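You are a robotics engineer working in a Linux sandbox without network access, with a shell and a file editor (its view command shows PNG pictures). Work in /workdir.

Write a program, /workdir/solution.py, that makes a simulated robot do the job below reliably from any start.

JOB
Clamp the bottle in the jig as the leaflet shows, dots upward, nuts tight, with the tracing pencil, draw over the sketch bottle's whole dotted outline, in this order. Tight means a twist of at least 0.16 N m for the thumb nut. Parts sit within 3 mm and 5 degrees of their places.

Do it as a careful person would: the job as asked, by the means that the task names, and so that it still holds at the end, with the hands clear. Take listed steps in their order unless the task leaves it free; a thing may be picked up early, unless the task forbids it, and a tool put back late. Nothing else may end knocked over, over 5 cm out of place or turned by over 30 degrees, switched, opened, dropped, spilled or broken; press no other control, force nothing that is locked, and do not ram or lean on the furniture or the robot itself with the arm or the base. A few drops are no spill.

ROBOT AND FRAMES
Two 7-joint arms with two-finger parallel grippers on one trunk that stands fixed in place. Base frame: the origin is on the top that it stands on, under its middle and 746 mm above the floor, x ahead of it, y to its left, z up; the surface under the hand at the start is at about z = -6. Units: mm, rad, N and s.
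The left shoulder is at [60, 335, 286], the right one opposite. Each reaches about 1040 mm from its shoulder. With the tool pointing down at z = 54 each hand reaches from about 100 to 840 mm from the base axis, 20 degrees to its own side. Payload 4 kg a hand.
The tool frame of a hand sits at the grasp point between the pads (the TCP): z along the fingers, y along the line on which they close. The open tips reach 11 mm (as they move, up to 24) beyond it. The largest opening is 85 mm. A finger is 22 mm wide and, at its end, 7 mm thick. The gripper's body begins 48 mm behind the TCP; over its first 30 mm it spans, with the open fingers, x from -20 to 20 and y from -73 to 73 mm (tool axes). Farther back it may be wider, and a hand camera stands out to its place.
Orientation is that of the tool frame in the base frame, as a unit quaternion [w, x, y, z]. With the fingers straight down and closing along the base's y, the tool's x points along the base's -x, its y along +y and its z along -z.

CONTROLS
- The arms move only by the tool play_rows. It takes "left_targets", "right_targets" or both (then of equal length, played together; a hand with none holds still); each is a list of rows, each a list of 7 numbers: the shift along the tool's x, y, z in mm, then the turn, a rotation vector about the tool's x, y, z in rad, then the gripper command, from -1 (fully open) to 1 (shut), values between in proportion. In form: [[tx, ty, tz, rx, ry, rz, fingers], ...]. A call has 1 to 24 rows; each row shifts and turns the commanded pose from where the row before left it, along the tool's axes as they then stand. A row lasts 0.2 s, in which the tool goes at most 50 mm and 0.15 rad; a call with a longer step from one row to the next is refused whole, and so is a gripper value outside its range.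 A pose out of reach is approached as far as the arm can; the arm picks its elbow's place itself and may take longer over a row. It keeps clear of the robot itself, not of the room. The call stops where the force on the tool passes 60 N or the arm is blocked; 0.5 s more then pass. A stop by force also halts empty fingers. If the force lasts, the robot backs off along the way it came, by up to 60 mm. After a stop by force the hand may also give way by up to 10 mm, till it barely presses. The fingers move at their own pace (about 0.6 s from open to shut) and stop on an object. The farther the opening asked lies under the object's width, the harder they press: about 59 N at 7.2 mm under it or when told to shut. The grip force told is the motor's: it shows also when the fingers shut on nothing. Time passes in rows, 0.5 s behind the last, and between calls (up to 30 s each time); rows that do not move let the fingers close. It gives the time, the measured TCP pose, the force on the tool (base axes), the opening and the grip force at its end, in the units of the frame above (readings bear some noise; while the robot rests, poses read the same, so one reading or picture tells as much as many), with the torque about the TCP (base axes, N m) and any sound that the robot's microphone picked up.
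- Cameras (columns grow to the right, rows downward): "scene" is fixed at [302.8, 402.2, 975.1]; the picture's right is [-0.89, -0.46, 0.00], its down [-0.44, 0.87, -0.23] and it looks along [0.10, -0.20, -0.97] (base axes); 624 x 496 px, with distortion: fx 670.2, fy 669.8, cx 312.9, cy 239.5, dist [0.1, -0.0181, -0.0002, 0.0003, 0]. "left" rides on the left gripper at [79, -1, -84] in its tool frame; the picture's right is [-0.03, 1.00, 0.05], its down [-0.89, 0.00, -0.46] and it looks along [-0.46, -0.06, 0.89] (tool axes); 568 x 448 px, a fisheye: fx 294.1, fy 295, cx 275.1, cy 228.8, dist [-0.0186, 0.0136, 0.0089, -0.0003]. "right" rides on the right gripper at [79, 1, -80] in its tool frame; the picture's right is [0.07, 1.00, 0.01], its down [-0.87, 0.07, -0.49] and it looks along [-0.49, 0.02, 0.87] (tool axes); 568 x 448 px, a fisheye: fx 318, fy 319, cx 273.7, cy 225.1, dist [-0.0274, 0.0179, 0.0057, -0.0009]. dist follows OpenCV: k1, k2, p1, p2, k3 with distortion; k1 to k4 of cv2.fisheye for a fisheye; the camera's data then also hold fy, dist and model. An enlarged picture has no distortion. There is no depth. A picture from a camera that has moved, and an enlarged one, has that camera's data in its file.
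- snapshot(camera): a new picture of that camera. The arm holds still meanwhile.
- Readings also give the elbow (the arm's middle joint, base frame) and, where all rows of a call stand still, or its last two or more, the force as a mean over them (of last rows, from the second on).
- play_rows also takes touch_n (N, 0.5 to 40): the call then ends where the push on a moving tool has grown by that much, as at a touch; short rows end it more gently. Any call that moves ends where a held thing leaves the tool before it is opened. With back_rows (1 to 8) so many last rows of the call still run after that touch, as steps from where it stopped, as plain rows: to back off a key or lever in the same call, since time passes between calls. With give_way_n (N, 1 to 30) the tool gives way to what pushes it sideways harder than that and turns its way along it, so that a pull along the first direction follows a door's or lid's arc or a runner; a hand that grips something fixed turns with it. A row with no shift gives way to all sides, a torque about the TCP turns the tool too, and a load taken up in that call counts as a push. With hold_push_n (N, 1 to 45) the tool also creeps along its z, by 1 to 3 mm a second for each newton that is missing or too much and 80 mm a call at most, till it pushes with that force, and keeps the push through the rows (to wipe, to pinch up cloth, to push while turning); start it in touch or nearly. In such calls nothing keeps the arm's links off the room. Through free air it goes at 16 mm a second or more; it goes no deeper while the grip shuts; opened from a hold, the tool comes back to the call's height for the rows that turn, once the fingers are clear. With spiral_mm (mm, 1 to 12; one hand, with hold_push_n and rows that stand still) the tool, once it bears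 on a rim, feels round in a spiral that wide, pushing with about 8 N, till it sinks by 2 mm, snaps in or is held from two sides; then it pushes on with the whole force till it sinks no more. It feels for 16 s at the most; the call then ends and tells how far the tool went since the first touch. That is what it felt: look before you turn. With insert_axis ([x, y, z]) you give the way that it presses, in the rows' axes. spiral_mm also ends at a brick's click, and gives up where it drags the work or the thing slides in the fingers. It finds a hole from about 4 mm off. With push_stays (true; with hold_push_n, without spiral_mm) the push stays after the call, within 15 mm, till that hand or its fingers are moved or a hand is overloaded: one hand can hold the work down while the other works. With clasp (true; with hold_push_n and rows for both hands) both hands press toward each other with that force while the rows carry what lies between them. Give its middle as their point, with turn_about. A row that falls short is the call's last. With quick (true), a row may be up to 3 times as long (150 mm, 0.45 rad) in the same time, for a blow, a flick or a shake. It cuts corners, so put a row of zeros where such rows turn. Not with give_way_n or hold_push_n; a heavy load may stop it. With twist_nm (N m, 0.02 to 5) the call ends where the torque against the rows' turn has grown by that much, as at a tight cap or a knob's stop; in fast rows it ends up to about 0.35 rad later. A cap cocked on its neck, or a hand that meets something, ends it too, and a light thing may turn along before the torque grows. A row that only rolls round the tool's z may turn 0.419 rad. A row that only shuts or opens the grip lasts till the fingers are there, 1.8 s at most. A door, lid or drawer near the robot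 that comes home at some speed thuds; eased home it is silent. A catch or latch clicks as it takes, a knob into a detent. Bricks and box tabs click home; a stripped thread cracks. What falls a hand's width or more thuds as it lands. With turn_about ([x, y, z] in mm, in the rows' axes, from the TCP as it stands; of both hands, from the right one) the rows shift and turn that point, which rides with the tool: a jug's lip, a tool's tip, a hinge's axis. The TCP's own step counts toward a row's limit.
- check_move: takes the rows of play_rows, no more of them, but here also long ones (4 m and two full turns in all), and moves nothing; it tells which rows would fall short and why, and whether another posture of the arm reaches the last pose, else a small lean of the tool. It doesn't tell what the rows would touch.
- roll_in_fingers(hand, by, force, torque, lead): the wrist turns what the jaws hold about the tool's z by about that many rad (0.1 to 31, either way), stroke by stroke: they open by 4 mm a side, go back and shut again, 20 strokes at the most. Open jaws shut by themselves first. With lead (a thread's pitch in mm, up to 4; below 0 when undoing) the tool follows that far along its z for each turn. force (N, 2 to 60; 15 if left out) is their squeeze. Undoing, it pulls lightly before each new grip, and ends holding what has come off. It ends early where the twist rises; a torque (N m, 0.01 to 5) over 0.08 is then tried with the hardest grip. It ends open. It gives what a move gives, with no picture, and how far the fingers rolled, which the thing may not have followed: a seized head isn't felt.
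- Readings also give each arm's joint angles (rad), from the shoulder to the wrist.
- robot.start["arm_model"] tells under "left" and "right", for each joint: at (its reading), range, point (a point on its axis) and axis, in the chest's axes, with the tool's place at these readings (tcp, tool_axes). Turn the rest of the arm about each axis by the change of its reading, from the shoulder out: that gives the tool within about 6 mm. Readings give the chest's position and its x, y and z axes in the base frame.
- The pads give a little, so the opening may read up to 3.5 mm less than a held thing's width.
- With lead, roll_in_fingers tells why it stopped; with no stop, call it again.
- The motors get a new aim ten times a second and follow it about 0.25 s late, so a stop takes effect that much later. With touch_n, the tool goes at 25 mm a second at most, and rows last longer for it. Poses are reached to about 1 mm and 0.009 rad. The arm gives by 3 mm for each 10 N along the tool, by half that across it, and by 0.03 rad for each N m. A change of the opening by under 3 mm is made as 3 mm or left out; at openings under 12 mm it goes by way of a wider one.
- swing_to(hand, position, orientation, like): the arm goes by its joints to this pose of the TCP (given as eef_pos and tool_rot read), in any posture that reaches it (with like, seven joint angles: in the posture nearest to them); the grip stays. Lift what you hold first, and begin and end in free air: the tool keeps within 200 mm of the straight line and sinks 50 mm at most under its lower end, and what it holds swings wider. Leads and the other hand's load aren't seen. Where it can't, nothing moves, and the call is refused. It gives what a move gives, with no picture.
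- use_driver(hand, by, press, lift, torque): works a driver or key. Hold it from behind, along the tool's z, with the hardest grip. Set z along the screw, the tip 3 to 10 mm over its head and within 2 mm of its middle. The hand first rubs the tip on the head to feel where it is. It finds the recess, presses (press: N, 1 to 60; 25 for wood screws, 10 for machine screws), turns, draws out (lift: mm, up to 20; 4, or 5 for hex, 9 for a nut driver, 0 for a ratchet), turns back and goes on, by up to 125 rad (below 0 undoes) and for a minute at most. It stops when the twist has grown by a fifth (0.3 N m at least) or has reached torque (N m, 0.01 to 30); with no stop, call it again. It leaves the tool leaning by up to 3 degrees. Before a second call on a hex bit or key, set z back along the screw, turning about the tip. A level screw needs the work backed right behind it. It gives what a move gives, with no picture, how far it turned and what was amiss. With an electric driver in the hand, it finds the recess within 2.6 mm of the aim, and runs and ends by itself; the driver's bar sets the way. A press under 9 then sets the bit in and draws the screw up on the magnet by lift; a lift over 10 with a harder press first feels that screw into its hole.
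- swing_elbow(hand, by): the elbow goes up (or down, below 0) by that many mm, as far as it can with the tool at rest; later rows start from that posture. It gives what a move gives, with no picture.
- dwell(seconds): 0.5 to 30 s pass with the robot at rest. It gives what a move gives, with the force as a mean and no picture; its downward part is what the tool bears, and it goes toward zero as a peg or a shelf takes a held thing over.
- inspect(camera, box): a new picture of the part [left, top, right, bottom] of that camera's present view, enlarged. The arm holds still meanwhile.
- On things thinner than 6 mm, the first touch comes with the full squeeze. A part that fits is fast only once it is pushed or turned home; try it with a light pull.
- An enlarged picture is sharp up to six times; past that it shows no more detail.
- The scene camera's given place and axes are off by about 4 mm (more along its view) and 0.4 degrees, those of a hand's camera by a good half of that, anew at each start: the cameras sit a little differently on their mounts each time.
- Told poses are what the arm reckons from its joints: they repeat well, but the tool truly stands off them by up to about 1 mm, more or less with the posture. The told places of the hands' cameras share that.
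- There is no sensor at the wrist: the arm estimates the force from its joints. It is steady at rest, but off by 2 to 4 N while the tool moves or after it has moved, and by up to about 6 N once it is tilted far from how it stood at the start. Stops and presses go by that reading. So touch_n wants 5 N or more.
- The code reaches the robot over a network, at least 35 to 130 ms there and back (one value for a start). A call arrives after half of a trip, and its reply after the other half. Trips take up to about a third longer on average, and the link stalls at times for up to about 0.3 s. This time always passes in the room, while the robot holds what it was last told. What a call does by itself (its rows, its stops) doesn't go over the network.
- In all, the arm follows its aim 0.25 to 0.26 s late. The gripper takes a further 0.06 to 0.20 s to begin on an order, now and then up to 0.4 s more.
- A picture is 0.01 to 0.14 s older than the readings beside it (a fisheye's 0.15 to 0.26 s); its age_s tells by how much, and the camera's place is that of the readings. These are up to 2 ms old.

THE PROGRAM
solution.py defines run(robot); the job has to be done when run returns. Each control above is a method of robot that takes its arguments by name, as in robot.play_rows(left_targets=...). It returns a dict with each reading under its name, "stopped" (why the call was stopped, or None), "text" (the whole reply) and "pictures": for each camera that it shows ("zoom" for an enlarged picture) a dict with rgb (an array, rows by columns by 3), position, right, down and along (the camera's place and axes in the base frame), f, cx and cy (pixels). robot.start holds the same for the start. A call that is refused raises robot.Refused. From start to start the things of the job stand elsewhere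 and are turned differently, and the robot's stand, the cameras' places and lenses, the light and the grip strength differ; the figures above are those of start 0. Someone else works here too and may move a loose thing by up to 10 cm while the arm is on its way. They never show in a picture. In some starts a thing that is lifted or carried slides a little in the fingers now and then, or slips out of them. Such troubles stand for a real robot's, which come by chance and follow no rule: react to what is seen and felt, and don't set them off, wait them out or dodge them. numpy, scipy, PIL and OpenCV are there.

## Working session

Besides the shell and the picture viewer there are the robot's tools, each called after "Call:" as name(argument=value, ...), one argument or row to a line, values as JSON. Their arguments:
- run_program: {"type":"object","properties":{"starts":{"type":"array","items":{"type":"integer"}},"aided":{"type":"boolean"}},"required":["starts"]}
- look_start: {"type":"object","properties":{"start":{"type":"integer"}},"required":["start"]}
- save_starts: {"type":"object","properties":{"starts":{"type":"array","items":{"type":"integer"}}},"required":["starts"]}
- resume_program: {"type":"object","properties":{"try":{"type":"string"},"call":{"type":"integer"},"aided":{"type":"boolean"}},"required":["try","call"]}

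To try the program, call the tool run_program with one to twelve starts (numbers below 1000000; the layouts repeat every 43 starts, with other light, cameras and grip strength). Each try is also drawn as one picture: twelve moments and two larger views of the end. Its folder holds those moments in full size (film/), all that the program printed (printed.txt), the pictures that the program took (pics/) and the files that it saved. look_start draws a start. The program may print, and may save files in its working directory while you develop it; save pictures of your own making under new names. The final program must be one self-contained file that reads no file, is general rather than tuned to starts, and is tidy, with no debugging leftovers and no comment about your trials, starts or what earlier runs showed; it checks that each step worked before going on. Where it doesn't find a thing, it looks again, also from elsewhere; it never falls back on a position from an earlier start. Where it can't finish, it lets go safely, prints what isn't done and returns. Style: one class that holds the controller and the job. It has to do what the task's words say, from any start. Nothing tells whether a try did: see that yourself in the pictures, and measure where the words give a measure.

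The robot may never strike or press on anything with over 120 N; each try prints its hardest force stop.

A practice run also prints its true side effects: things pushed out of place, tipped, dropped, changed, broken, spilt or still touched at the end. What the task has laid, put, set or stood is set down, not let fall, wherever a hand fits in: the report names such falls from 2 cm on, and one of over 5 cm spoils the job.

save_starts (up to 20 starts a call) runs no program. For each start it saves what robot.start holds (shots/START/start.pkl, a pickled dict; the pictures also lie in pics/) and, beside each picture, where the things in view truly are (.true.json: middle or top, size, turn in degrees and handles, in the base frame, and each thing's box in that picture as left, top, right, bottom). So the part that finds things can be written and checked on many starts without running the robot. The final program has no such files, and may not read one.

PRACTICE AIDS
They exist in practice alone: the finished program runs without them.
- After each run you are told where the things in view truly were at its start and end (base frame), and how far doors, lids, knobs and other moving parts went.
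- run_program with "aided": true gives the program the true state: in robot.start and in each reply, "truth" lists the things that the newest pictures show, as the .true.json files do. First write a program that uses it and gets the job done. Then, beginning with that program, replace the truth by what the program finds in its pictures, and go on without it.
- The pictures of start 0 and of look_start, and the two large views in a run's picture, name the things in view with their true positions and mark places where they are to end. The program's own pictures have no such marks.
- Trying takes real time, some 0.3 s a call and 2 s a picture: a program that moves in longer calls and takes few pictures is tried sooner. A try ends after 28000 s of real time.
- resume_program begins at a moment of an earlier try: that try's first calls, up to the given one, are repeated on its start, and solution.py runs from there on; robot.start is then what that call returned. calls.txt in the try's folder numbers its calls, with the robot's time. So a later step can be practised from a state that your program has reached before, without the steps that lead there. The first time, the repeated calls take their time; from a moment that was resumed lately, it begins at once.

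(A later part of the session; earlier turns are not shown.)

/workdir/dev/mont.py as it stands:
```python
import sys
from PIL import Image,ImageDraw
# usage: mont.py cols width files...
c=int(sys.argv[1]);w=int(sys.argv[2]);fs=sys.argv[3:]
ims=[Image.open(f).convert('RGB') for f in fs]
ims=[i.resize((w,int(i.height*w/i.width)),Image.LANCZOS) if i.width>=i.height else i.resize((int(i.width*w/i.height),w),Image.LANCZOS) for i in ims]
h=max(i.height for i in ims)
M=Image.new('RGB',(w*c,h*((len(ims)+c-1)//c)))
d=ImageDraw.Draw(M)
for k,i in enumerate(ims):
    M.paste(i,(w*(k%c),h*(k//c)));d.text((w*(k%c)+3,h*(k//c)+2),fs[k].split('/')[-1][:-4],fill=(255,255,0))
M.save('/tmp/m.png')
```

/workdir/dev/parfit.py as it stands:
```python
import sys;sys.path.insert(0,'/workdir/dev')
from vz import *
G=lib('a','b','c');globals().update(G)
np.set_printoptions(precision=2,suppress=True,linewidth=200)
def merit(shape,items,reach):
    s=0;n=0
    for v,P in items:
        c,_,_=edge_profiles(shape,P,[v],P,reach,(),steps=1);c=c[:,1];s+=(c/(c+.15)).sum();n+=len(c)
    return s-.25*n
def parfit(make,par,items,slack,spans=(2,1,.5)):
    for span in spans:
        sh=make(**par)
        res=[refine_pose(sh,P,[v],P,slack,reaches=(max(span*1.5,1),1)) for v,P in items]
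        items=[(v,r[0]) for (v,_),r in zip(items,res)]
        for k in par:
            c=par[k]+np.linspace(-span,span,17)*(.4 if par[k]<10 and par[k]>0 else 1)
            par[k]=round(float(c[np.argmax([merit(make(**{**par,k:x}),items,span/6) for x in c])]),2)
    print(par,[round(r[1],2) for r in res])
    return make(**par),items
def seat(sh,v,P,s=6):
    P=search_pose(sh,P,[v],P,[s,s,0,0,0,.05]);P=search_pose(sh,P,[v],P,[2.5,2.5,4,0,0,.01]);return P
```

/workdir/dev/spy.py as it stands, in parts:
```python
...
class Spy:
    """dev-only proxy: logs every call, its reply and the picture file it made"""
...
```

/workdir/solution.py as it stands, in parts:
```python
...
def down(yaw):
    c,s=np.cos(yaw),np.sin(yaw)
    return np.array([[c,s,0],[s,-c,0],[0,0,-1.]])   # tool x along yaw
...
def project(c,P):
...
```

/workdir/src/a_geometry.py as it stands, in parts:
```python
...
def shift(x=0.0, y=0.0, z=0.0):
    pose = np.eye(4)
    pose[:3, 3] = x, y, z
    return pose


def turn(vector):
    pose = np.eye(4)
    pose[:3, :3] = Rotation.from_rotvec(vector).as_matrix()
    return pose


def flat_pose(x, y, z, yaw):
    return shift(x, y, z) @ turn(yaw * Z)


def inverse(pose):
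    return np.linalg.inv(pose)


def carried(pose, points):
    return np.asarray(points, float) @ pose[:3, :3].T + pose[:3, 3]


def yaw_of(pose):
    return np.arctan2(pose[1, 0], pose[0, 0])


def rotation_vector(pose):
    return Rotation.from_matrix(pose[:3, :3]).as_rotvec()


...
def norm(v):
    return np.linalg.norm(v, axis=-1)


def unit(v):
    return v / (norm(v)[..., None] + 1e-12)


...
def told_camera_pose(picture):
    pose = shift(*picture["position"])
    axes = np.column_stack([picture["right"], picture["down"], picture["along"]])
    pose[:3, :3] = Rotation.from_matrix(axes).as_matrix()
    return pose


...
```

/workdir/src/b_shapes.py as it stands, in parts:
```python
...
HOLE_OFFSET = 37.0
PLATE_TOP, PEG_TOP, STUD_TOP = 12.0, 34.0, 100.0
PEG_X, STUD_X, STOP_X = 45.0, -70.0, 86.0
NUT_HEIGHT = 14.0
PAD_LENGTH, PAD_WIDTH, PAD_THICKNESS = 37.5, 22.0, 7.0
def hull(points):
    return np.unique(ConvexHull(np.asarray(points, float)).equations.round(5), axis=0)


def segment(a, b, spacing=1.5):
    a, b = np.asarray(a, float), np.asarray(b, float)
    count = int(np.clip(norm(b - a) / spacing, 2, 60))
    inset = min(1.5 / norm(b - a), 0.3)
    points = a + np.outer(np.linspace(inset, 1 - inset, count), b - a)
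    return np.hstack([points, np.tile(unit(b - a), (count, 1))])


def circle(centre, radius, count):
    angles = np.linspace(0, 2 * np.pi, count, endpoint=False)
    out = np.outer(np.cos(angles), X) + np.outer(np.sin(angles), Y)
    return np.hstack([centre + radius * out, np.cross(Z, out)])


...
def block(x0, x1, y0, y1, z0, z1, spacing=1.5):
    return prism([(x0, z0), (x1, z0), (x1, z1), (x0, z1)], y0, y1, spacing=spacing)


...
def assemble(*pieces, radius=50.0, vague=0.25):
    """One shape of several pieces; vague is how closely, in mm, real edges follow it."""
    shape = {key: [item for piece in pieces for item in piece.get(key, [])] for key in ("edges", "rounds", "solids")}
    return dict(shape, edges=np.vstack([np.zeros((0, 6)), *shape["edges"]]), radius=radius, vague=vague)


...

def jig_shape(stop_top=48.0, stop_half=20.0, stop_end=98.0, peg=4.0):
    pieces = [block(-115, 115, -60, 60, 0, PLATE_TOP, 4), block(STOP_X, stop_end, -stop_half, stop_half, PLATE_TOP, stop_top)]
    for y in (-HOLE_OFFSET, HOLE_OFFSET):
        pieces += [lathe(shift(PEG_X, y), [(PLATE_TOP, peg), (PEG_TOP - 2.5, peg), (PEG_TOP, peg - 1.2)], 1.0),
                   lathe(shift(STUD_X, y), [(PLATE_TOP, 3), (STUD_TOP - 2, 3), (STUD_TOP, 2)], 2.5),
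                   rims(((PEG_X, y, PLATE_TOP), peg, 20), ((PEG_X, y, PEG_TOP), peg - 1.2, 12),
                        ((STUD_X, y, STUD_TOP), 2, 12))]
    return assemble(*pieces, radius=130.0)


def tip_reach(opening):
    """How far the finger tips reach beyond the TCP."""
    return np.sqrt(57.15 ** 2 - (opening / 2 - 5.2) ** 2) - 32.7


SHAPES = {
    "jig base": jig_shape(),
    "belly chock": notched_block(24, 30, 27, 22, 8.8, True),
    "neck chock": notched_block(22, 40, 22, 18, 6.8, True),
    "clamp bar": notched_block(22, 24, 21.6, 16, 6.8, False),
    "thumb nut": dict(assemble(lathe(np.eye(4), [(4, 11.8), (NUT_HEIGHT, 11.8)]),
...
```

View /tmp/m.png

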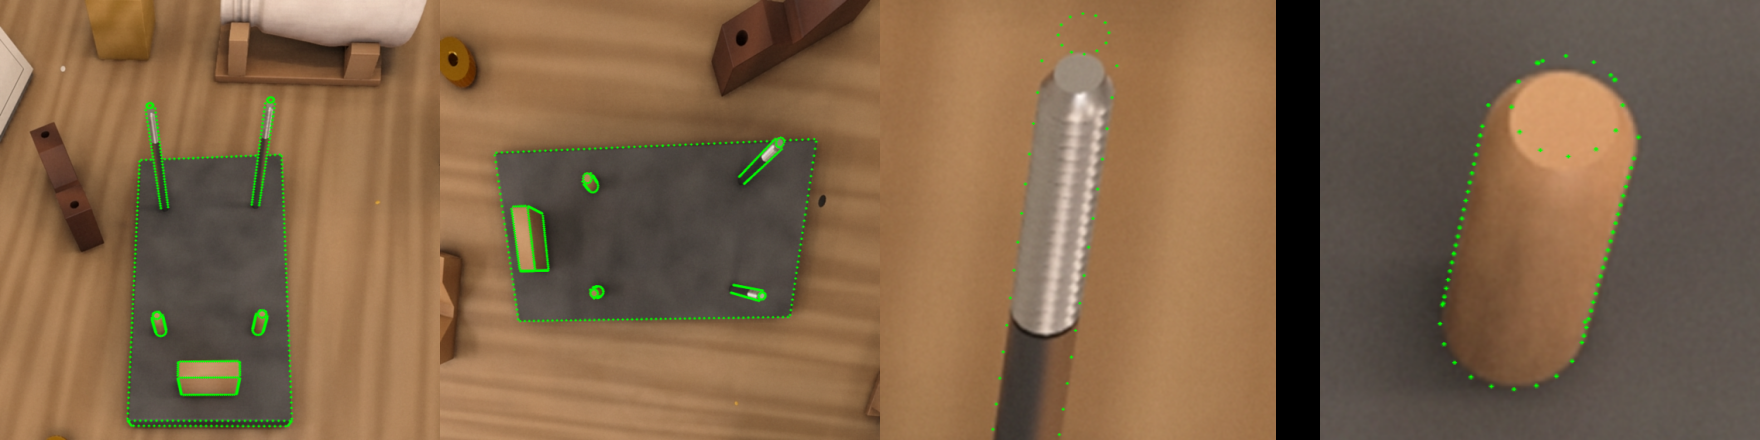

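```bash
cd /workdir
python3 - <<'E'
s=open('/workdir/src/b_shapes.py').read()
s=s.replace("12.0, 34.0, 100.0","20.0, 44.0, 100.0").replace("45.0, -70.0, 86.0","44.0, -66.0, 83.7")
s=s.replace("stop_top=48.0, stop_half=20.0, stop_end=98.0","stop_top=56.0, stop_half=20.0, stop_end=95.5").replace("60, 0, PLATE_TOP, 4)","60, 4, PLATE_TOP, 4)")
s=s.replace("(24, 30, 27, 22, 8.8,","(24, 30, 26.8, 21.7, 8.7,").replace("(22, 40, 22, 18, 6.8","(22, 40, 21.5, 18, 6.8").replace("(22, 24, 21.6, 16, 6.8","(22, 24, 21.5, 17, 7.0")
s=s.replace('''

SHAPES = {''','''

@lru_cache(maxsize=None)
def hand_solids(opening):
    """Convex parts of the hand in the tool frame: pads, fingers, links and palm, then what lies behind the lens."""
    tip, pad = tip_reach(opening), opening / 2

    def part(x0, x1, section):
        return hull([(x, y, z) for x in (x0, x1) for y, z in section])

    def pair(half, section):
        return [part(-half, half, [(side * y, z) for y, z in section]) for side in (-1, 1)]

    def box(y0, y1, z0, z1):
        return list(itertools.product((y0, y1), (z0, z1)))

    return (pair(PAD_WIDTH / 2, box(pad, pad + PAD_THICKNESS, tip - PAD_LENGTH, tip))
            + pair(8, box(pad + PAD_THICKNESS, pad + 14.5, tip - 42, tip - 6))
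            + pair(20, [(pad + 1, tip - 40), (pad + 8, tip - 37.5), (pad + 30, tip - 45), (pad + 34, tip - 53),
                        (70, tip - 92), (68, tip - 106), (35, -100), (6, -82)])
            + [part(-20, 20, [(-22, -48), (22, -48), (-43, -80), (43, -80)]),
               part(-38, 38, box(-43, 43, -160, -78)), part(-62, 0, box(-21, 21, -128, -86)),
               part(40, 102, box(-17, 17, -125, -76)), part(0, 82, box(-46, 46, -180, -136)),
               part(-44, 44, box(-44, 44, -350, -160))])


def pads_shape(opening, thickness=PAD_THICKNESS, length=PAD_LENGTH, front=PAD_WIDTH / 2, tip=0.0, inner=0.0):
    """The faces of both pads that the hand's camera looks at."""
    low, edges = tip_reach(opening) + tip, []
    for side in (-1, 1):
        y0, y1 = side * (opening / 2 + inner), side * (opening / 2 + thickness)
        edges += [segment((front, y, low - length), (front, y, low - 3), 1.0) for y in (y0, y1)]
        edges += [segment((front, y0, z), (front, y1, z), 0.4) for z in (low - length, low)]
    return assemble(dict(edges=edges), vague=0.15)


SHAPES = {''')
open('/workdir/src/b_shapes.py','w').write(s)
E
cat > src/e_arm.py <<'E'


# ---------------------------------------------------------------- the arms' reach and clearance

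def pointing_down(x, y, z, yaw):
    """A tool pose with the fingers down and the camera's side toward yaw."""
    return flat_pose(x, y, z, yaw) @ turn(np.pi * X)


def wrapped(angle):
    return (angle + np.pi) % (2 * np.pi) - np.pi


def arm_description(start, hand):
    """Lengths, limits and senses of an arm, from the model that the robot gives."""
    model = start["arm_model"][hand]
    chest = shift(*start["chest position"])
    chest[:3, :3] = np.transpose(start["chest axes"])
    points = carried(chest, model["point"])
    tool = shift(*start[hand + "_eef_pos"])
    tool[:3, :3] = Rotation.from_quat(np.roll(start[hand + "_tool_rot"], -1)).as_matrix()
    arm = dict(shoulder=np.append(points[0, :2], points[1, 2]), upper=norm(points[3] - points[1]),
               fore=norm(points[5] - points[3]), hand=norm(tool[:3, 3] - points[5]),
               limits=np.array(model["range"])[:, 1], roll_zero=0.0,
               roll_sense=np.sign(chest[:3, :3] @ model["axis"][6] @ tool[:3, 2]),
               mount=inverse(tool) @ told_camera_pose(start["pictures"][hand]))
    hinge = tool[:3, :3].T @ np.cross(points[5] - points[3], tool[:3, 2])
    arm["roll_zero"] = model["at"][6] + arm["roll_sense"] * np.arctan2(hinge[1], hinge[0])
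    return arm


def posture(arm, tool):
    """How the arm stands, elbow up, at a tool pose: its elbow, wrist, last joint and reach to spare in mm."""
    wrist = tool[:3, 3] - arm["hand"] * tool[:3, 2]
    line = wrist - arm["shoulder"]
    upper, fore, span = arm["upper"], arm["fore"], norm(line)
    folded = np.sqrt(upper ** 2 + fore ** 2 + 2 * upper * fore * np.cos(arm["limits"][3]))
    foot = np.clip((upper ** 2 - fore ** 2 + span ** 2) / (2 * span), -upper, upper)
    upward = unit(Z - line * line[2] / span ** 2)
    elbow = arm["shoulder"] + foot * line / span + np.sqrt(upper ** 2 - foot ** 2) * upward
    forearm = unit(wrist - elbow)
    hinge = tool[:3, :3].T @ np.cross(forearm, tool[:3, 2])
    if hinge @ tool[:3, :3].T @ np.cross(upward, line) < 0:
        hinge = -hinge
    bend = np.arccos(np.clip(forearm @ tool[:3, 2], -1, 1))
    return dict(elbow=elbow, wrist=wrist, bend=bend,
                roll=wrapped(arm["roll_zero"] - arm["roll_sense"] * np.arctan2(hinge[1], hinge[0])),
                spare=min(span - folded, upper + fore - span, 300 * (arm["limits"][5] - bend)))
E
cat > src/f_robot.py <<'E'


class Trouble(Exception):
    """A step didn't work."""


class SketchingJob:
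    """The controller of both arms, and the job that it does with them."""

    def __init__(self, robot):
        self.robot = robot
        self.reading = robot.start
        self.arms = {hand: arm_description(robot.start, hand) for hand in HANDS}
        self.mounts = {hand: self.arms[hand]["mount"] for hand in HANDS}
        self.grips = dict.fromkeys(HANDS, -1.0)

    # ------------------------------------------------------------ readings and moves

    def tool(self, hand):
        pose = shift(*self.reading[hand + "_eef_pos"])
        pose[:3, :3] = Rotation.from_quat(np.roll(self.reading[hand + "_tool_rot"], -1)).as_matrix()
        return pose

    def opening(self, hand):
        return self.reading[hand + "_opening"]

    def force(self, hand):
        return np.array(self.reading[hand + "_wrist_force"])

    def rest(self, seconds=0.5):
        self.reading = self.robot.dwell(seconds=seconds)

    def rows(self, hand, poses):
        steps = [inverse(a) @ b for a, b in zip(poses, poses[1:])]
        return [[*map(float, step[:3, 3]), *map(float, rotation_vector(step)), self.grips[hand]] for step in steps]

    def play(self, hand, rows, **options):
        self.reading = self.robot.play_rows(**{hand + "_targets": rows}, **options)
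        return self.reading["stopped"]

    def line(self, start, goal, step):
        """Poses, one row apart, on the straight way from start to goal."""
        distance, angle = gap(start, goal)
        count = int(max(distance / step, angle / 0.14)) + 1
        change = inverse(start) @ goal
        return [start @ shift(*(change[:3, 3] * t)) @ turn(rotation_vector(change) * t)
                for t in np.arange(1, count + 1) / count]

    def follow(self, hand, poses, **options):
        """Plays poses that lie one row apart; gives the reason for a stop, or None."""
        rows = self.rows(hand, [self.tool(hand), *poses])
        for first in range(0, len(rows), 24):
            stopped = self.play(hand, rows[first:first + 24], **options)
            if stopped:
                return stopped
        return None

    def move(self, hand, goal, step=30.0, **options):
        return self.follow(hand, self.line(self.tool(hand), goal, step), **options)

    def set_fingers(self, hand, opening):
        self.grips[hand] = float(np.clip(1 - 2 * opening / 85, -1, 1))
        self.play(hand, [[0.0] * 6 + [self.grips[hand]]])

    # ------------------------------------------------------------ pictures

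    def view(self, camera, picture):
        """A picture with its camera's pose and the parts of the hand that screen it."""
        view = dict(picture, camera=camera, pose=told_camera_pose(picture), screens=[])
        if camera in HANDS:
            view["tool"] = view["pose"] @ inverse(self.arms[camera]["mount"])
            view["pose"] = view["tool"] @ self.mounts[camera]
            view["screens"] = [(hand_solids(round(self.opening(camera)))[:7], view["tool"])]
        return view

    def lens(self, camera):
        """The camera's whole field as it stands now, without a new picture."""
        view = self.view(camera, self.robot.start["pictures"][camera])
        if camera in HANDS:
            view["pose"] = self.tool(camera) @ self.mounts[camera]
        return view

    def enlarge_box(self, camera, box):
        return self.view(camera, self.robot.inspect(camera=camera, box=[int(b) for b in box])["pictures"]["zoom"])

    def enlarge(self, camera, points, margin=8.0):
        """An enlarged view of the points with margin mm around them, or None if they are out of sight."""
        lens, points = self.lens(camera), np.atleast_2d(points)
        pixels = project(lens, points)
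        pad = max(margin * lens["f"] / norm(points - lens["pose"][:3, 3]).mean(), 10)
        low = np.maximum(pixels.min(0) - pad, 0)
        high = np.minimum(pixels.max(0) + pad, lens["rgb"].shape[1::-1])
        return self.enlarge_box(camera, [*low, *high]) if (high - low).min() >= 16 else None
E
cat > dev/build.sh <<'E'
#!/bin/sh
# build.sh [experiment.py]: library + experiment, or the plain program
cd /workdir
if [ -n "$1" ]; then cat $(ls src/*.py | grep -v z_run) dev/exp_head.py "$1" > solution.py; else cat src/*.py > solution.py; fi
python3 -m py_compile solution.py && rm -rf __pycache__
E
chmod +x dev/build.sh
cat > dev/exp_head.py <<'E'


import sys, pickle
sys.path.insert(0, '/workdir/dev')
from spy import Spy
np.set_printoptions(precision=2, suppress=True, linewidth=200)
E
cat > dev/x_fine.py <<'E'
def run(robot):
    robot=Spy(robot);j=SketchingJob(robot);h='left';N=robot.note
    def ps(tag):
        T=j.tool(h);p=posture(j.arms[h],T)
        N(tag,T[:3,3],rotation_vector(inverse(G)@T)*1000,'F',j.force(h),'q',np.array(j.reading[h+'_joint angles']),'roll %.2f bend %.2f spare %.0f'%(p['roll'],p['bend'],p['spare']),'elbow err',(p['elbow']-j.reading[h+'_elbow']).round())
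    def p2(tag):
        T=j.tool(h);N(tag,(inverse(G)@T)[:3,3],rotation_vector(inverse(G)@T)*1000,'F',j.force(h))
    j.move('right',pointing_down(340,-335,380,np.pi),45)
    G=pointing_down(380,350,100,np.pi*.7);j.move(h,G,45);ps('arr');j.rest();p2('rest');j.rest();p2('rest')
    for i in range(3):j.play(h,[[0.]*6+[-1]]);p2('zero')
    for i in range(5):j.play(h,[[.2,0,0,0,0,0,-1]]);p2('+.2x')
    for i in range(3):j.play(h,[[-.2,0,0,0,0,0,-1]]);p2('-.2x')
    for i in range(4):j.play(h,[[0,.2,0,0,0,0,-1]]);p2('+.2y')
    for i in range(4):j.move(h,G);p2('corr')
    for i in range(4):j.play(h,[[0,0,2.,0,0,0,-1]]*5);p2('down10')
    j.rest();p2('rest')
    j.play(h,[[0,0,4.,0,0,0,-1]]*18,touch_n=5);p2('touch '+str(j.reading['stopped']));j.rest();p2('rest')
    j.play(h,[[0.]*6+[-1]]);p2('zero')
    for i in range(3):j.play(h,[[0,0,1.,0,0,0,-1]]);p2('+1z')
    for i in range(3):j.play(h,[[0,0,-1.,0,0,0,-1]]);p2('-1z')
    j.move(h,G)
    for x,y,z,a in((250,330,100,2.),(200,140,130,2.),(330,0,200,1.),(300,-200,250,0),(350,400,200,0),(200,600,200,-1),(400,300,200,-2)):
        G=pointing_down(x,y,z,a);r=robot.check_move(left_targets=j.rows(h,[j.tool(h),G]));N(r['text'])
        s=j.move(h,G,45);ps(str(s))
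    j.move(h,pointing_down(300,100,300,0),45)
    for x,y,z,a in((100,0,30,0),(60,100,30,1.5),(0,0,300,0),(-58,-193,50,0),(100,-220,40,0),(340,-200,380,0)):
        r=robot.check_move(left_targets=j.rows(h,[j.tool(h),pointing_down(x,y,300,a),pointing_down(x,y,z,a)]));N((x,y,z),r['text'])
    for w in (85,24):
        j.set_fingers(h,w);j.rest()
        for s in(-1,1):j.enlarge(h,carried(j.tool(h),[(11,s*(w/2+3),tip_reach(w)),(11,s*(w/2+3),tip_reach(w)-38)]),10)
E
dev/build.sh dev/x_fine.py
```

```text
(no output)
```

Call:
run_program(
  starts=[1],
)

```text
start 1: the program ran to its end; ended at 58 s after 67 calls; force stops 0; side effects: none; picture: runs/010_start1/film.png
truly, at the start (base frame, mm): jig base middle [183.0, -44.0, 42.0], turned 78.0 degrees; belly chock middle [195.0, 206.0, 7.0], turned -83.0 degrees; neck chock middle [414.0, -167.0, 12.0], turned 27.0 degrees; sketch bottle middle [291.0, -334.0, 31.0], turned -116.0 degrees; clamp bar middle [52.0, 176.0, 4.0], turned -47.0 degrees; thumb nut middle [363.0, -59.0, -1.0], turned 143.0 degrees; thumb nut middle [369.0, -7.0, -1.0], turned -79.0 degrees; tracing pencil middle [330.0, -190.0, 60.0], turned -140.0 degrees; sketching leaflet middle [554.0, 110.0, 120.0], turned -93.0 degrees; pencil block middle [330.0, -190.0, 15.0], turned -94.0 degrees; bottle rest middle [299.0, -338.0, 9.0], turned 154.0 degrees; art brush middle [698.0, -574.0, 117.0], turned 22.0 degrees; art brush middle [708.0, -582.0, 119.0], turned 25.0 degrees; acrylic tub middle [748.0, -382.0, 27.0], turned -95.0 degrees; art brush middle [708.0, -600.0, 119.0], turned -22.0 degrees; art brush middle [700.0, -609.0, 119.0], turned -55.0 degrees
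truly, at the end (base frame, mm): jig base middle [183.0, -44.0, 42.0], turned 78.0 degrees; belly chock middle [195.0, 206.0, 7.0], turned -83.0 degrees; neck chock middle [414.0, -167.0, 12.0], turned 27.0 degrees; sketch bottle middle [291.0, -334.0, 31.0], turned -116.0 degrees; clamp bar middle [52.0, 176.0, 4.0], turned -47.0 degrees; thumb nut middle [363.0, -59.0, -1.0], turned 143.0 degrees; thumb nut middle [369.0, -7.0, -1.0], turned -79.0 degrees; tracing pencil middle [330.0, -190.0, 60.0], turned -140.0 degrees; pencil block middle [330.0, -190.0, 15.0], turned -94.0 degrees; sketching leaflet middle [554.0, 110.0, 120.0], turned -93.0 degrees; bottle rest middle [299.0, -338.0, 9.0], turned 154.0 degrees
```

```bash
cd /workdir; python3 dev/show.py 010 -n | sed 's/  */ /g' | cut -c1-260; cd runs/010*/pics; python3 /workdir/dev/mont.py 4 440 *zoom.png
```

```text
2 # arr [380.7 350. 100.2] [ 2.66 -3.6 0.02] F [ 1.9 -1.8 -3. ] q [-0.92 0.85 -1.34 2.18 1.03 1.03 3.06] roll -2.10 bend 0.56 spare 101 elbow err [ -26. -245. 110.]
3 # rest [-0.49 0.51 -0.3 ] [ 0. -0. 0.02] F [ 1.6 -2.4 -2.5]
4 # rest [-0.41 0.57 -0.4 ] [ 0. -0. 0.02] F [ 1.7 -2.5 -2.5]
5 # zero [-0.41 0.57 -0.4 ] [ 0. -0. 0.02] F [ 1.7 -2.5 -2.6]
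6 # zero [-0.41 0.57 -0.4 ] [ 0. -0. 0.02] F [ 1.7 -2.5 -2.5]
7 # zero [-0.49 0.51 -0.4 ] [ 0. -0. 0.02] F [ 1.7 -2.5 -2.5]
8 # +.2x [-0.27 0.54 -0.4 ] [ 0. 0. -1.76] F [ 1.4 -2.8 -3. ]
9 # +.2x [-0.41 0.57 -0.3 ] [ 0. -0. 0.02] F [ 0.7 -2.5 -2.3]
10 # +.2x [-0.21 0.46 -0.3 ] [ 0. 0. -1.76] F [ 1. -2.5 -2.1]
11 # +.2x [-0.35 0.49 -0.4 ] [ 0. -0. 0.02] F [ 0.9 -2.6 -2. ]
12 # +.2x [ 0.68 0.25 -0.4 ] [ 0. -0. 0.02] F [ 0.4 -3.3 -1.3]
13 # -.2x [ 0.63 0.33 -0.4 ] [ 0. -0. 0.02] F [ 0.2 -3.1 -1.3]
14 # -.2x [ 0.63 0.33 -0.4 ] [ 0. -0. 0.02] F [ 0.1 -3.2 -1.3]
15 # -.2x [ 0.63 0.33 -0.4 ] [ 0. -0. 0.02] F [ 0.1 -3.1 -1.3]
16 # +.2y [ 0.63 0.33 -0.4 ] [ 0. -0. 0.02] F [ 0.2 -3.1 -1.3]
17 # +.2y [ 0.02 1. -0.3 ] [ 0. -0. 0.02] F [ 0.6 -2.7 -0.8]
18 # +.2y [-0.01 0.86 -0.2 ] [ 0. -0. 0.02] F [ 0.6 -2.7 -0.8]
19 # +.2y [-0.07 0.94 -0.2 ] [ 0. -0. 0.02] F [ 0.6 -2.8 -0.8]
20 # corr [ 0.46 0.21 -0.2 ] [ 0. -0. 0.02] F [ 1. -3. -0.2]
21 # corr [-0.32 -0.24 -0.4 ] [ 0. -0. 0.02] F [ 1.7 -1.9 -0.6]
22 # corr [-0.24 -0.18 0.9 ] [ 0. -0. 0.02] F [ 1.2 -2.5 -0.8]
23 # corr [ 0.46 0.21 -0.4 ] [ 0. -0. 0.02] F [ 0.7 -2.7 -0.8]
24 # down10 [-0.08 -0.06 9.3 ] [ 0. -0. 0.02] F [-1.1 -1.5 -1.3]
25 # down10 [-0.15 -0.48 19.8 ] [ 1.78 -0.91 0.02] F [ 0.9 -1.5 -0.7]
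26 # down10 [ 0.23 0.54 29.6 ] [ 1.78 -0.91 0.02] F [ 0.5 -2.3 -1.6]
27 # down10 [-0.46 0.29 39.3 ] [ 0. -0. 0.02] F [ 0.5 -2.8 0.5]
28 # rest [ 0.38 1.01 39.5 ] [ 0. -0. 0.02] F [ 1.3 -2.4 0.5]
29 # touch stopped in row 16 (left hand): the force on the tool changed by as much as was asked; the commanded pose now lies on the row's line, as far along as the tool got [ 0.11 0.7 96.8 ] [ 0. -0. 0.02] F [-1.2 -0.8 0.6]
30 # rest [ 0.09 0.56 96.8 ] [ 0. -0. 0.02] F [-1.3 -1. 0.1]
31 # zero [ 0.09 0.56 96.8 ] [ 0. -0. 0.02] F [-1.4 -1. 0.1]
32 # +1z [ 0.17 0.62 96.8 ] [ 0. -0. 0.02] F [-1.8 -0.9 2.5]
33 # +1z [ 0.17 0.62 96.9 ] [ 0. -0. 0.02] F [-2.2 -0.7 5.3]
34 # +1z [ 0.17 0.62 96.9 ] [ 0. -0. 0.02] F [-2.7 -0.6 8. ]
35 # -1z [ 0.17 0.62 96.9 ] [ 0. -0. 0.02] F [-2.3 -0.8 5.4]
36 # -1z [ 0.17 0.62 96.9 ] [ 0. -0. 0.02] F [-1.8 -0.8 2.8]
37 # -1z [ 0.09 0.56 96.8 ] [ 0. -0. 0.02] F [-1.4 -1. 0. ]
39 # left hand would fall short: row 1 (row 1: joint 4 at its end (1 is at the shoulder); short by 8.0 mm and 0.017 rad; no clear posture reaches the last pose from here; it does with the tool turned by [-0.105, 0.244, 0.0] rad about the base axes)
40 # None [258.3 331.4 100.5] [ 2.16 3.37 -12.74] F [ 0.2 -0.7 -0.7] q [-1.02 0.72 -1.51 2.53 1.02 0.88 2.99] roll -1.99 bend 0.40 spare -8 elbow err [ -57. -237. 92.]
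41 # every row is in reach
42 # None [198.6 139.7 131. ] [-2.16 -3.37 1.68] F [ 0.1 -1.3 0.1] q [-0.11 0.52 -1.4 2.38 0.74 0.81 2.46] roll -2.92 bend 0.58 spare 37 elbow err [-166. -81. 48.]
43 # left hand would fall short: row 1 (row 1: joint 6, 7 at its end (1 is at the shoulder); short by 19.0 mm and 0.087 rad; another posture of the arm reaches the last pose)
44 # None [317.6 12.1 193. ] [ 0.16 -4.47 -91.13] F [ 0.3 -2.2 1.1] q [ 0.24 1.43 -2.11 1.78 1.29 2.05 3.06] roll -1.95 bend 0.97 spare 219 elbow err [-313. -30. 328.]
45 # left hand would fall short: row 1 (row 1: joint 6, 7 at its end (1 is at the shoulder); short by 219.0 mm and 1.1 rad; another posture of the arm reaches the last pose)
46 # None [316.2 11.6 193.1] [ -2.1 -2.1 -1082.21] F [ 1.2 -3.1 0.7] q [ 0.24 1.43 -2.11 1.79 1.29 2.05 3.06] roll -1.95 bend 0.97 spare 219 elbow err [-314. -30. 328.]
47 # left hand would fall short: row 1 (row 1: joint 6, 7 at its end (1 is at the shoulder); short by 385.0 mm and 1.065 rad; another posture of the arm reaches the last pose)
48 # None [316.3 15.2 193. ] [ -6.3 -2.1 -1075. ] F [ 1.6 -3.6 1.1] q [ 0.24 1.43 -2.11 1.8 1.28 2.05 3.07] roll -1.94 bend 0.96 spare 215 elbow err [-316. -31. 329.]
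49 # left hand would fall short: row 1 (row 1: joint 6, 7 at its end (1 is at the shoulder); short by 590.0 mm and 2.059 rad; another posture of the arm reaches the last pose)
50 # None [313.7 20.4 193. ] [ -7.48 1.35 -2065.06] F [ 0.8 -0.9 1.1] q [ 0.23 1.43 -2.11 1.81 1.27 2.05 3.06] roll -1.92 bend 0.96 spare 210 elbow err [-319. -30. 330.]
51 # left hand would fall short: row 1 (row 1: joint 6, 7 at its end (1 is at the shoulder); short by 292.0 mm and 3.054 rad; another posture of the arm reaches the last pose)
52 # None [312.6 21.5 192.8] [ -0.54 17.82 -3056.1 ] F [ 0.9 -1.3 1.8] q [ 0.23 1.42 -2.11 1.82 1.27 2.05 3.06] roll -1.93 bend 0.95 spare 207 elbow err [-321. -27. 330.]
54 # (100, 0, 30) left hand would fall short: row 1, 2 (row 1: joint 6, 7 at its end (1 is at the shoulder); short by 226.0 mm and 1.012 rad; another posture of the arm reaches the last pose)
55 # (60, 100, 30) every row is in reach
56 # (0, 0, 300) left hand would fall short: row 1, 2 (row 1: joint 6, 7 at its end (1 is at the shoulder); short by 102.0 mm and 0.332 rad; another posture of the arm reaches the last pose)
57 # (-58, -193, 50) left hand would fall short: row 1, 2 (row 1: joint 6, 7 at its end (1 is at the shoulder); short by 317.0 mm and 0.768 rad; another posture of the arm reaches the last pose)
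58 # (100, -220, 40) left hand would fall short: row 1, 2 (row 1: joint 6, 7 at its end (1 is at the shoulder); short by 327.0 mm and 1.03 rad; no clear posture reaches the last pose from here; it does with the tool turned by [-0.262, 0.0, 0.0] rad about the b
59 # (340, -200, 380) left hand would fall short: row 1, 2 (row 1: joint 6, 7 at its end (1 is at the shoulder); short by 247.0 mm and 1.047 rad; another posture of the arm reaches the last pose)
```

View /tmp/m.png

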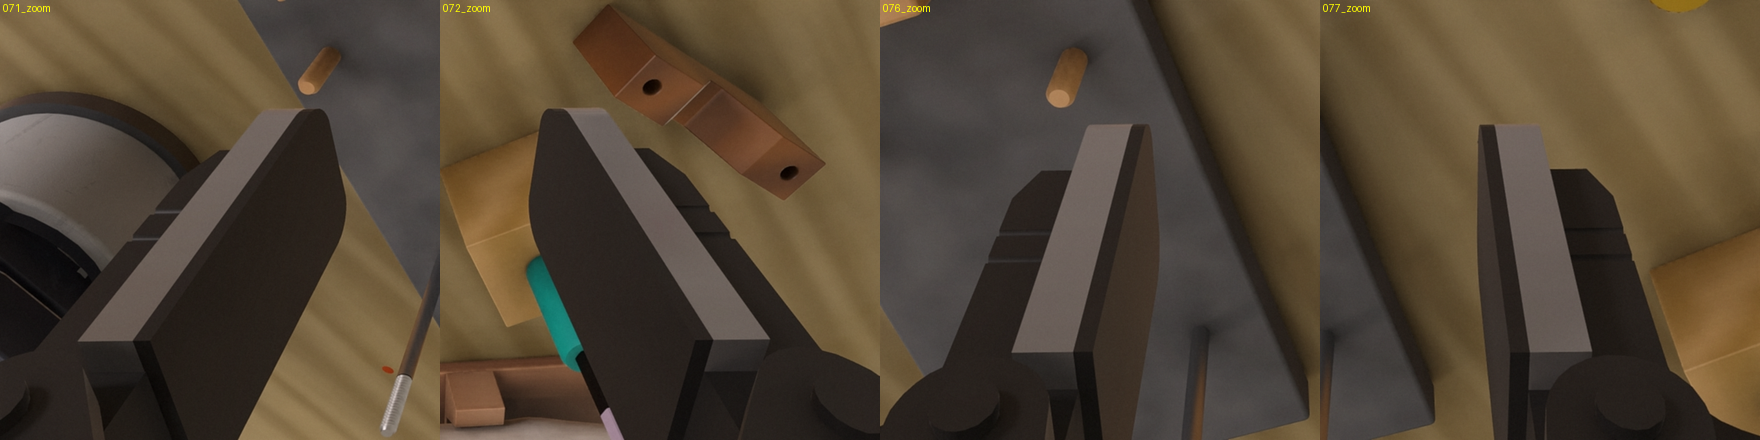

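```bash
cd /workdir
python3 - <<'E'
s=open('/workdir/src/b_shapes.py').read()
s=s.replace("tip=0.0, inner=0.0","tip=-1.5, inner=1.7").replace("low - 3), 1.0)","low - 6), 1.0)")
open('/workdir/src/b_shapes.py','w').write(s)
s=open('/workdir/src/e_arm.py').read()
s+='''

def beads(a, b, radius, spacing=25.0):
    """Spheres (x, y, z, radius) in a row from a to b."""
    centres = np.linspace(a, b, int(norm(np.subtract(b, a)) / spacing) + 2)
    return np.column_stack([centres, np.full(len(centres), radius)])


def trunk_spheres(arms):
    """The robot's own stand: its foot, bracket and mast, and the columns under the shoulders."""
    foot = [beads(p, p + 60 * Z, 15) for p in circle(0 * Z, 42, 16)[:, :3]]
    columns = [beads(arm["shoulder"] * [1, 1, 0], arm["shoulder"], 52) for arm in arms]
    return np.vstack([*foot, *columns, beads((30, 0, 100), (-100, 0, 100), 25),
                      beads((30, 0, 125), (-210, 0, 800), 22)])


def arm_spheres(arm, tool, elbow):
    wrist = tool[:3, 3] - arm["hand"] * tool[:3, 2]
    return np.vstack([beads(arm["shoulder"], elbow, 60, 40), beads(elbow, wrist, 55, 40),
                      beads(wrist, tool[:3, 3], 60, 40), beads(*carried(tool, [(50, 0, -160), (60, 0, -100)]), 50)])


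def solid_clearance(solids, pose, spheres):
    """The least distance in mm between convex solids and spheres."""
    if not len(spheres):
        return np.inf
    faces = np.vstack(solids)
    outside = carried(inverse(pose), spheres[:, :3]) @ faces[:, :3].T + faces[:, 3]
    firsts = np.cumsum([0] + [len(solid) for solid in solids[:-1]])
    return (np.maximum.reduceat(outside, firsts, axis=1).min(1) - spheres[:, 3]).min()


def clearance(arm, tool, opening, spheres):
    """The least distance in mm from the hand and the forearm to the spheres, up to 80."""
    stand = posture(arm, tool)
    centres, radii = spheres[:, :3], spheres[:, 3]

    def from_link(a, b):
        share = ((centres - a) @ (b - a) / norm(b - a) ** 2).clip(0, 1)
        return norm(centres - a - np.outer(share, b - a)) - radii

    near = spheres[from_link(stand["wrist"], tool[:3, 3]) < 180]
    return min(80.0, from_link(stand["elbow"], stand["wrist"]).min(initial=np.inf) - 48,
               solid_clearance(hand_solids(round(opening)), tool, near))


def spin_and_lean(tool):
    """A tool's turn split into its yaw and the rotation vector that leans it from straight down."""
    axis = np.cross(-Z, tool[:3, 2])
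    lean = unit(axis) * np.arctan2(norm(axis), -tool[2, 2])
    return yaw_of(turn(-lean) @ tool), lean


def sweep(arm, start, goal, roll):
    """Poses, a row apart, that swing the wrist round the shoulder and keep the last joint (now at roll) in range."""
    def coordinates(tool):
        x, y, z = posture(arm, tool)["wrist"] - arm["shoulder"]
        spin, lean = spin_and_lean(tool)
        return np.array([np.arctan2(y, x), np.hypot(x, y), z, spin, *lean])

    def pose_at(c):
        wrist = arm["shoulder"] + [c[1] * np.cos(c[0]), c[1] * np.sin(c[0]), c[2]]
        return shift(*wrist) @ turn(c[4:]) @ pointing_down(0, 0, -arm["hand"], c[3])

    first = coordinates(start)
    change = coordinates(goal) - first
    needed = change[0] - arm["roll_sense"] * (posture(arm, goal)["roll"] - roll)
    change[3] = needed + wrapped(change[3] - needed)
    coarse = [pose_at(first + change * t) for t in np.linspace(0, 1, 9)]
    count = int(8 * (np.array([gap(a, b) for a, b in zip(coarse, coarse[1:])]) / [42, 0.135]).max()) + 1
    return [pose_at(first + change * t) for t in np.arange(1, count + 1) / count]
'''
open('/workdir/src/e_arm.py','w').write(s)
s=open('/workdir/src/f_robot.py').read()
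s=s.replace('''        self.grips = dict.fromkeys(HANDS, -1.0)
''','''        self.grips = dict.fromkeys(HANDS, -1.0)
        self.aims = {hand: self.tool(hand) for hand in HANDS}
''')
a=s.index("    def follow(");b=s.index("    def set_fingers")
s=s[:a]+'''    def follow(self, hand, poses, **options):
        """Plays poses that lie one row apart; gives the reason for a stop, or None."""
        for first in range(0, len(poses), 24):
            part = poses[first:first + 24]
            stopped = self.play(hand, self.rows(hand, [self.aims[hand], *part]), **options)
            distance, angle = gap(self.tool(hand), part[-1])
            if stopped or distance > 12 or angle > 0.08:
                self.aims[hand] = self.tool(hand)
                return stopped or "the arm fell short"
            self.aims[hand] = part[-1]
        return None

    def move(self, hand, goal, step=30.0, **options):
        return self.follow(hand, self.line(self.aims[hand], goal, step), **options)

    def reaches(self, hand, poses):
        """Whether the robot says that the hand can go through the poses from where it is."""
        some = [poses[int(i)] for i in np.linspace(len(poses) - 1, 0, min(len(poses), 24))[::-1]]
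        reply = self.robot.check_move(**{hand + "_targets": self.rows(hand, [self.aims[hand], *some])})
        return "fall short" not in reply["text"]

    def joints(self, hand):
        return self.reading[hand + "_joint angles"]

    def raise_elbow(self, hand):
        drop = posture(self.arms[hand], self.tool(hand))["elbow"][2] - self.reading[hand + "_elbow"][2]
        if drop > 12:
            self.reading = self.robot.swing_elbow(hand=hand, by=float(drop))

'''+s[b:]
s+='''
    def calibrate(self, hand):
        """Finds how the hand's camera really sits, from where it sees the open pads."""
        pads = pads_shape(85.0)
        corners = pads["edges"][:, :3]
        views = [self.enlarge(hand, carried(self.tool(hand), corners[side * corners[:, 1] > 0]), 10) for side in (-1, 1)]
        return views
'''
open('/workdir/src/f_robot.py','w').write(s)
E
cat > dev/x_survey.py <<'E'
def run(robot):
    robot=Spy(robot);j=SketchingJob(robot);N=robot.note;out=[]
    def keep(tag,v):
        if v is not None:out.append((tag,{k:x for k,x in v.items() if k not in('rgb','screens')}))
    def go(h,G):
        path=sweep(j.arms[h],j.aims[h],G,j.joints(h)[6])
        if not j.reaches(h,path):N('unreach',h,G[:3,3]);return False
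        s=j.follow(h,path);p=posture(j.arms[h],j.tool(h))
        N(h,s,len(path),G[:3,3],'q',np.array(j.joints(h)),'roll %.2f bend %.2f'%(p['roll'],p['bend']),(p['elbow']-j.reading[h+'_elbow']).round())
        j.raise_elbow(h);return True
    def spot(h,az,r,yaw):
        s=1 if h=='left' else -1;a=j.arms[h];x,y,_=a['shoulder']
        c=[pointing_down(x+r*np.cos(az),y+s*r*np.sin(az),390,s*yaw+d) for d in(0,.2,-.2,.4,-.4,.6,-.6)]
        return next(T for T in c if abs(posture(a,T)['roll'])<2.75)
    for h in HANDS:
        for v in j.calibrate(h):keep('pads',v)
        T=j.aims[h].copy();T[2,3]=390;j.move(h,T,45)
    for h in HANDS:go(h,spot(h,0,290,0))
    for x in(150,550):
        for y in(-420,0,420):keep('scene',j.enlarge('scene',[(x+a,y+b,0) for a in(-250,250) for b in(-250,250)]))
    for az,r,yaw in((0,290,0),(-1.,290,0),(-.3,440,np.pi),(.5,330,np.pi+.5)):
        for h in HANDS:
            if go(h,spot(h,az,r,yaw)):
                j.rest()
                for box in([50,0,310,280],[250,0,510,280]):keep('hand',j.enlarge_box(h,box))
                if az==-1:go(h,spot(h,0,290,0))
    pickle.dump(out,open('views.pkl','wb'))
E
dev/build.sh dev/x_survey.py
```

```text
(no output)
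```

Call:
run_program(
  starts=[6,16],
  aided=true,
)

```text
start 6: the program ran to its end; ended at 67 s after 63 calls; force stops 0; side effects: none; picture: runs/011_start6/film.png
truly, at the start (base frame, mm): jig base middle [217.0, 13.0, 49.0], turned 147.0 degrees; belly chock middle [404.0, 240.0, 14.0], turned -75.0 degrees; neck chock middle [350.0, 118.0, 19.0], turned -39.0 degrees; sketch bottle middle [-58.0, -193.0, 38.0], turned -144.0 degrees; clamp bar middle [162.0, -136.0, 11.0], turned -34.0 degrees; thumb nut middle [114.0, 167.0, 6.0], turned -38.0 degrees; thumb nut middle [55.0, 128.0, 6.0], turned 36.0 degrees; tracing pencil middle [31.0, -122.0, 67.0], turned -145.0 degrees; sketching leaflet middle [433.0, -196.0, 134.0], turned -112.0 degrees
truly, at the end (base frame, mm): jig base middle [217.0, 13.0, 49.0], turned 147.0 degrees; belly chock middle [404.0, 240.0, 14.0], turned -75.0 degrees; neck chock middle [350.0, 118.0, 19.0], turned -39.0 degrees; sketch bottle middle [-58.0, -193.0, 38.0], turned -144.0 degrees; clamp bar middle [162.0, -136.0, 11.0], turned -34.0 degrees; thumb nut middle [114.0, 167.0, 6.0], turned -38.0 degrees; thumb nut middle [55.0, 128.0, 6.0], turned 36.0 degrees; tracing pencil middle [31.0, -122.0, 67.0], turned -145.0 degrees; acrylic tub middle [284.0, -658.0, 37.0], turned 170.0 degrees; art brush middle [48.0, -642.0, 129.0], turned -83.0 degrees; art brush middle [38.0, -650.0, 131.0], turned -76.0 degrees; acrylic tub middle [185.0, -675.0, 37.0], turned -179.0 degrees; sketching leaflet middle [433.0, -196.0, 134.0], turned -112.0 degrees; art brush middle [19.0, -645.0, 131.0], turned -127.0 degrees; art brush middle [13.0, -635.0, 131.0], turned -160.0 degrees

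start 16: the program ran to its end; ended at 70 s after 63 calls; force stops 0; side effects: none; picture: runs/011_start16/film.png
truly, at the start (base frame, mm): jig base middle [371.0, 67.0, 42.0], turned -175.0 degrees; belly chock middle [585.0, 74.0, 7.0], turned 73.0 degrees; neck chock middle [695.0, 131.0, 12.0], turned 169.0 degrees; sketch bottle middle [96.0, 170.0, 31.0], turned 171.0 degrees; clamp bar middle [334.0, 197.0, 4.0], turned -67.0 degrees; thumb nut middle [619.0, -47.0, -1.0], turned 105.0 degrees; thumb nut middle [309.0, -44.0, -1.0], turned -52.0 degrees; tracing pencil middle [151.0, -30.0, 60.0], turned -166.0 degrees; sketching leaflet middle [469.0, -249.0, 121.0], turned 172.0 degrees; pencil block middle [151.0, -30.0, 15.0], turned 154.0 degrees
truly, at the end (base frame, mm): jig base middle [371.0, 67.0, 42.0], turned -175.0 degrees; belly chock middle [585.0, 74.0, 7.0], turned 73.0 degrees; neck chock middle [695.0, 131.0, 12.0], turned 169.0 degrees; sketch bottle middle [96.0, 170.0, 31.0], turned 171.0 degrees; clamp bar middle [334.0, 197.0, 4.0], turned -67.0 degrees; thumb nut middle [619.0, -47.0, -1.0], turned 105.0 degrees; thumb nut middle [309.0, -44.0, -1.0], turned -52.0 degrees; tracing pencil middle [151.0, -30.0, 60.0], turned -166.0 degrees; sketching leaflet middle [469.0, -249.0, 121.0], turned 172.0 degrees
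```

```bash
cd /workdir; python3 dev/show.py 011 -n | sed 's/  */ /g' | cut -c1-200; python3 dev/show.py 011 | grep swing | head -3;  tail -1 runs/011*/spy.jsonl | cut -c1-40; cd runs/011*/pics; python3 /workdir/dev/mont.py 8 230 $(ls *zoom.png | tail -n +5); grep -ho '"f": [0-9.]*' *zoom.json | tr -d '"f:\n'
```

```text
8 # left None 24 [350.03 330.01 390. ] q [-0.12 -0.06 -0.11 1.64 -0. 1.55 0.01] roll 0.02 bend 1.55 [-0. -2. -0.]
10 # right None 24 [ 350.17 -329.99 390. ] q [-0.68 -0.06 -0.62 1.63 -0.03 1.55 0.06] roll 0.01 bend 1.55 [ -0. -12. -0.]
18 # left None 1 [350.03 330.01 390. ] q [-0.12 -0.05 -0.11 1.64 -0. 1.55 0.01] roll 0.02 bend 1.55 [-0. -3. -0.]
23 # right None 1 [ 350.17 -329.99 390. ] q [-0.68 -0.05 -0.62 1.63 -0.03 1.55 0.06] roll 0.02 bend 1.55 [ -1. -11. -0.]
28 # left None 7 [216.72 85.99 390. ] q [ 0.31 -0.05 -0.64 1.63 -0.03 1.55 -0.95] roll -0.98 bend 1.55 [9. 6. 0.]
33 # left None 7 [350.03 330.01 390. ] q [-0.11 -0.05 -0.09 1.64 -0.01 1.55 0.02] roll 0.03 bend 1.55 [ 0. -3. -0.]
35 # right None 7 [216.85 -85.96 390. ] q [-0.44 -0.14 -1.22 1.62 -0.13 1.57 -0.77] roll -0.99 bend 1.55 [ 51. -41. 5.]
40 # right None 7 [ 350.17 -329.99 390. ] q [-0.68 -0.05 -0.62 1.63 -0.03 1.55 0.06] roll 0.02 bend 1.55 [ -0. -11. 0.]
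42 # left None 22 [480.38 199.98 390. ] q [-0. 0.34 -0.46 1.22 0.15 1.62 2.52] roll 2.66 bend 1.61 [-17. -43. 4.]
47 # right None 22 [ 480.51 -199.96 390. ] q [-0.34 0.52 -1.16 1.2 0.47 1.71 2.24] roll 2.66 bend 1.61 [-66. 113. 32.]
54 # left None 46 [349.64 488.22 390. ] q [-0.09 0.03 0.44 1.57 -0.01 1.55 -2.72] roll -2.72 bend 1.55 [0. 0. 0.]
60 # right None 46 [ 349.77 -488.2 390. ] q [-0.11 0.03 0.41 1.57 -0.01 1.54 -2.72] roll -2.72 bend 1.54 [ 0. -0. 0.]
48 swing_ r by=32.37300260060715 t43.4 [480.4,-200.3,389.8] F[1.0,-0.6,-1.8] o85.0/0tail: option used in invalid context -- 1
bash: cd: too many arguments
ls: cannot access '*zoom.png': No such file or directory
Traceback (most recent call last):
  File "/workdir/dev/mont.py", line 7, in <module>
    h=max(i.height for i in ims)
ValueError: max() iterable argument is empty
grep: *zoom.json: No such file or directory
```

View /tmp/m.png

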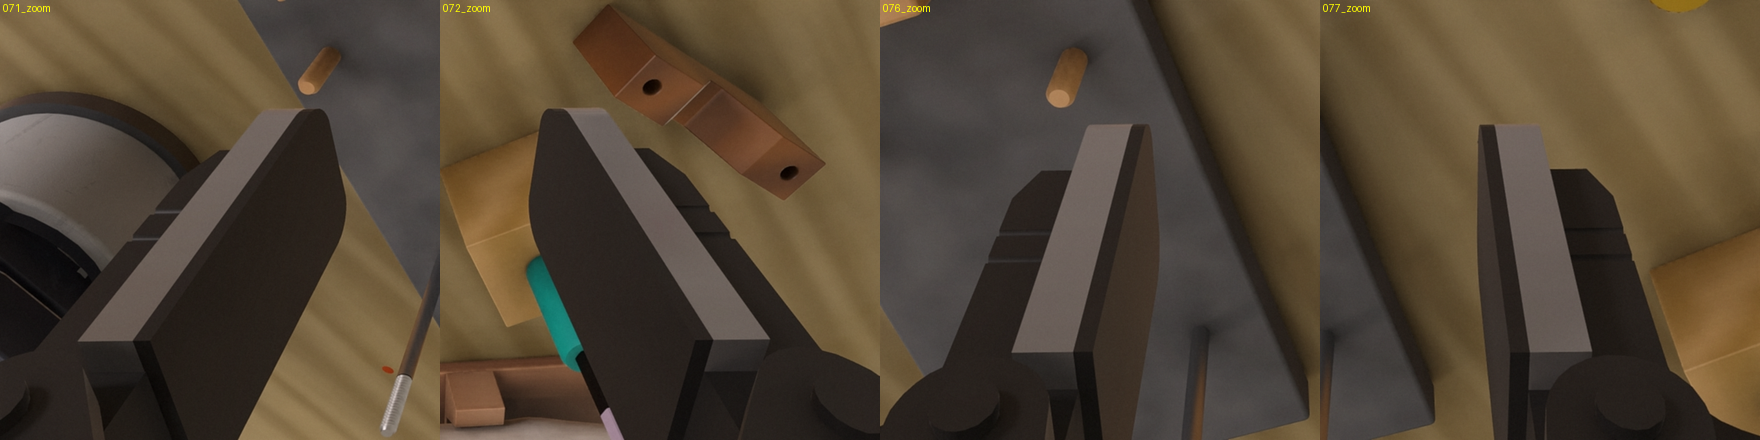

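```bash
cd /workdir; tail -n1 runs/011_start6/spy.jsonl | cut -c1-40; cd runs/011_start6/pics; python3 /workdir/dev/mont.py 8 230 $(ls *zoom.png | tail -n +5); grep -ho '"f": [0-9.]*' *zoom.json | tr -d '"f:\n'
```

```text
{"n": 63, "real": 70.6, "call": "inspect
 1005.8 1072.0 958.1 1114.2 878.7 824.6 963.9 955.3 1078.1 1124.4 350.8 341.0 345.4 368.7 350.8 341.0 345.4 368.7 350.8 341.0 345.4 368.7 350.8 341.0 345.4 368.7
```

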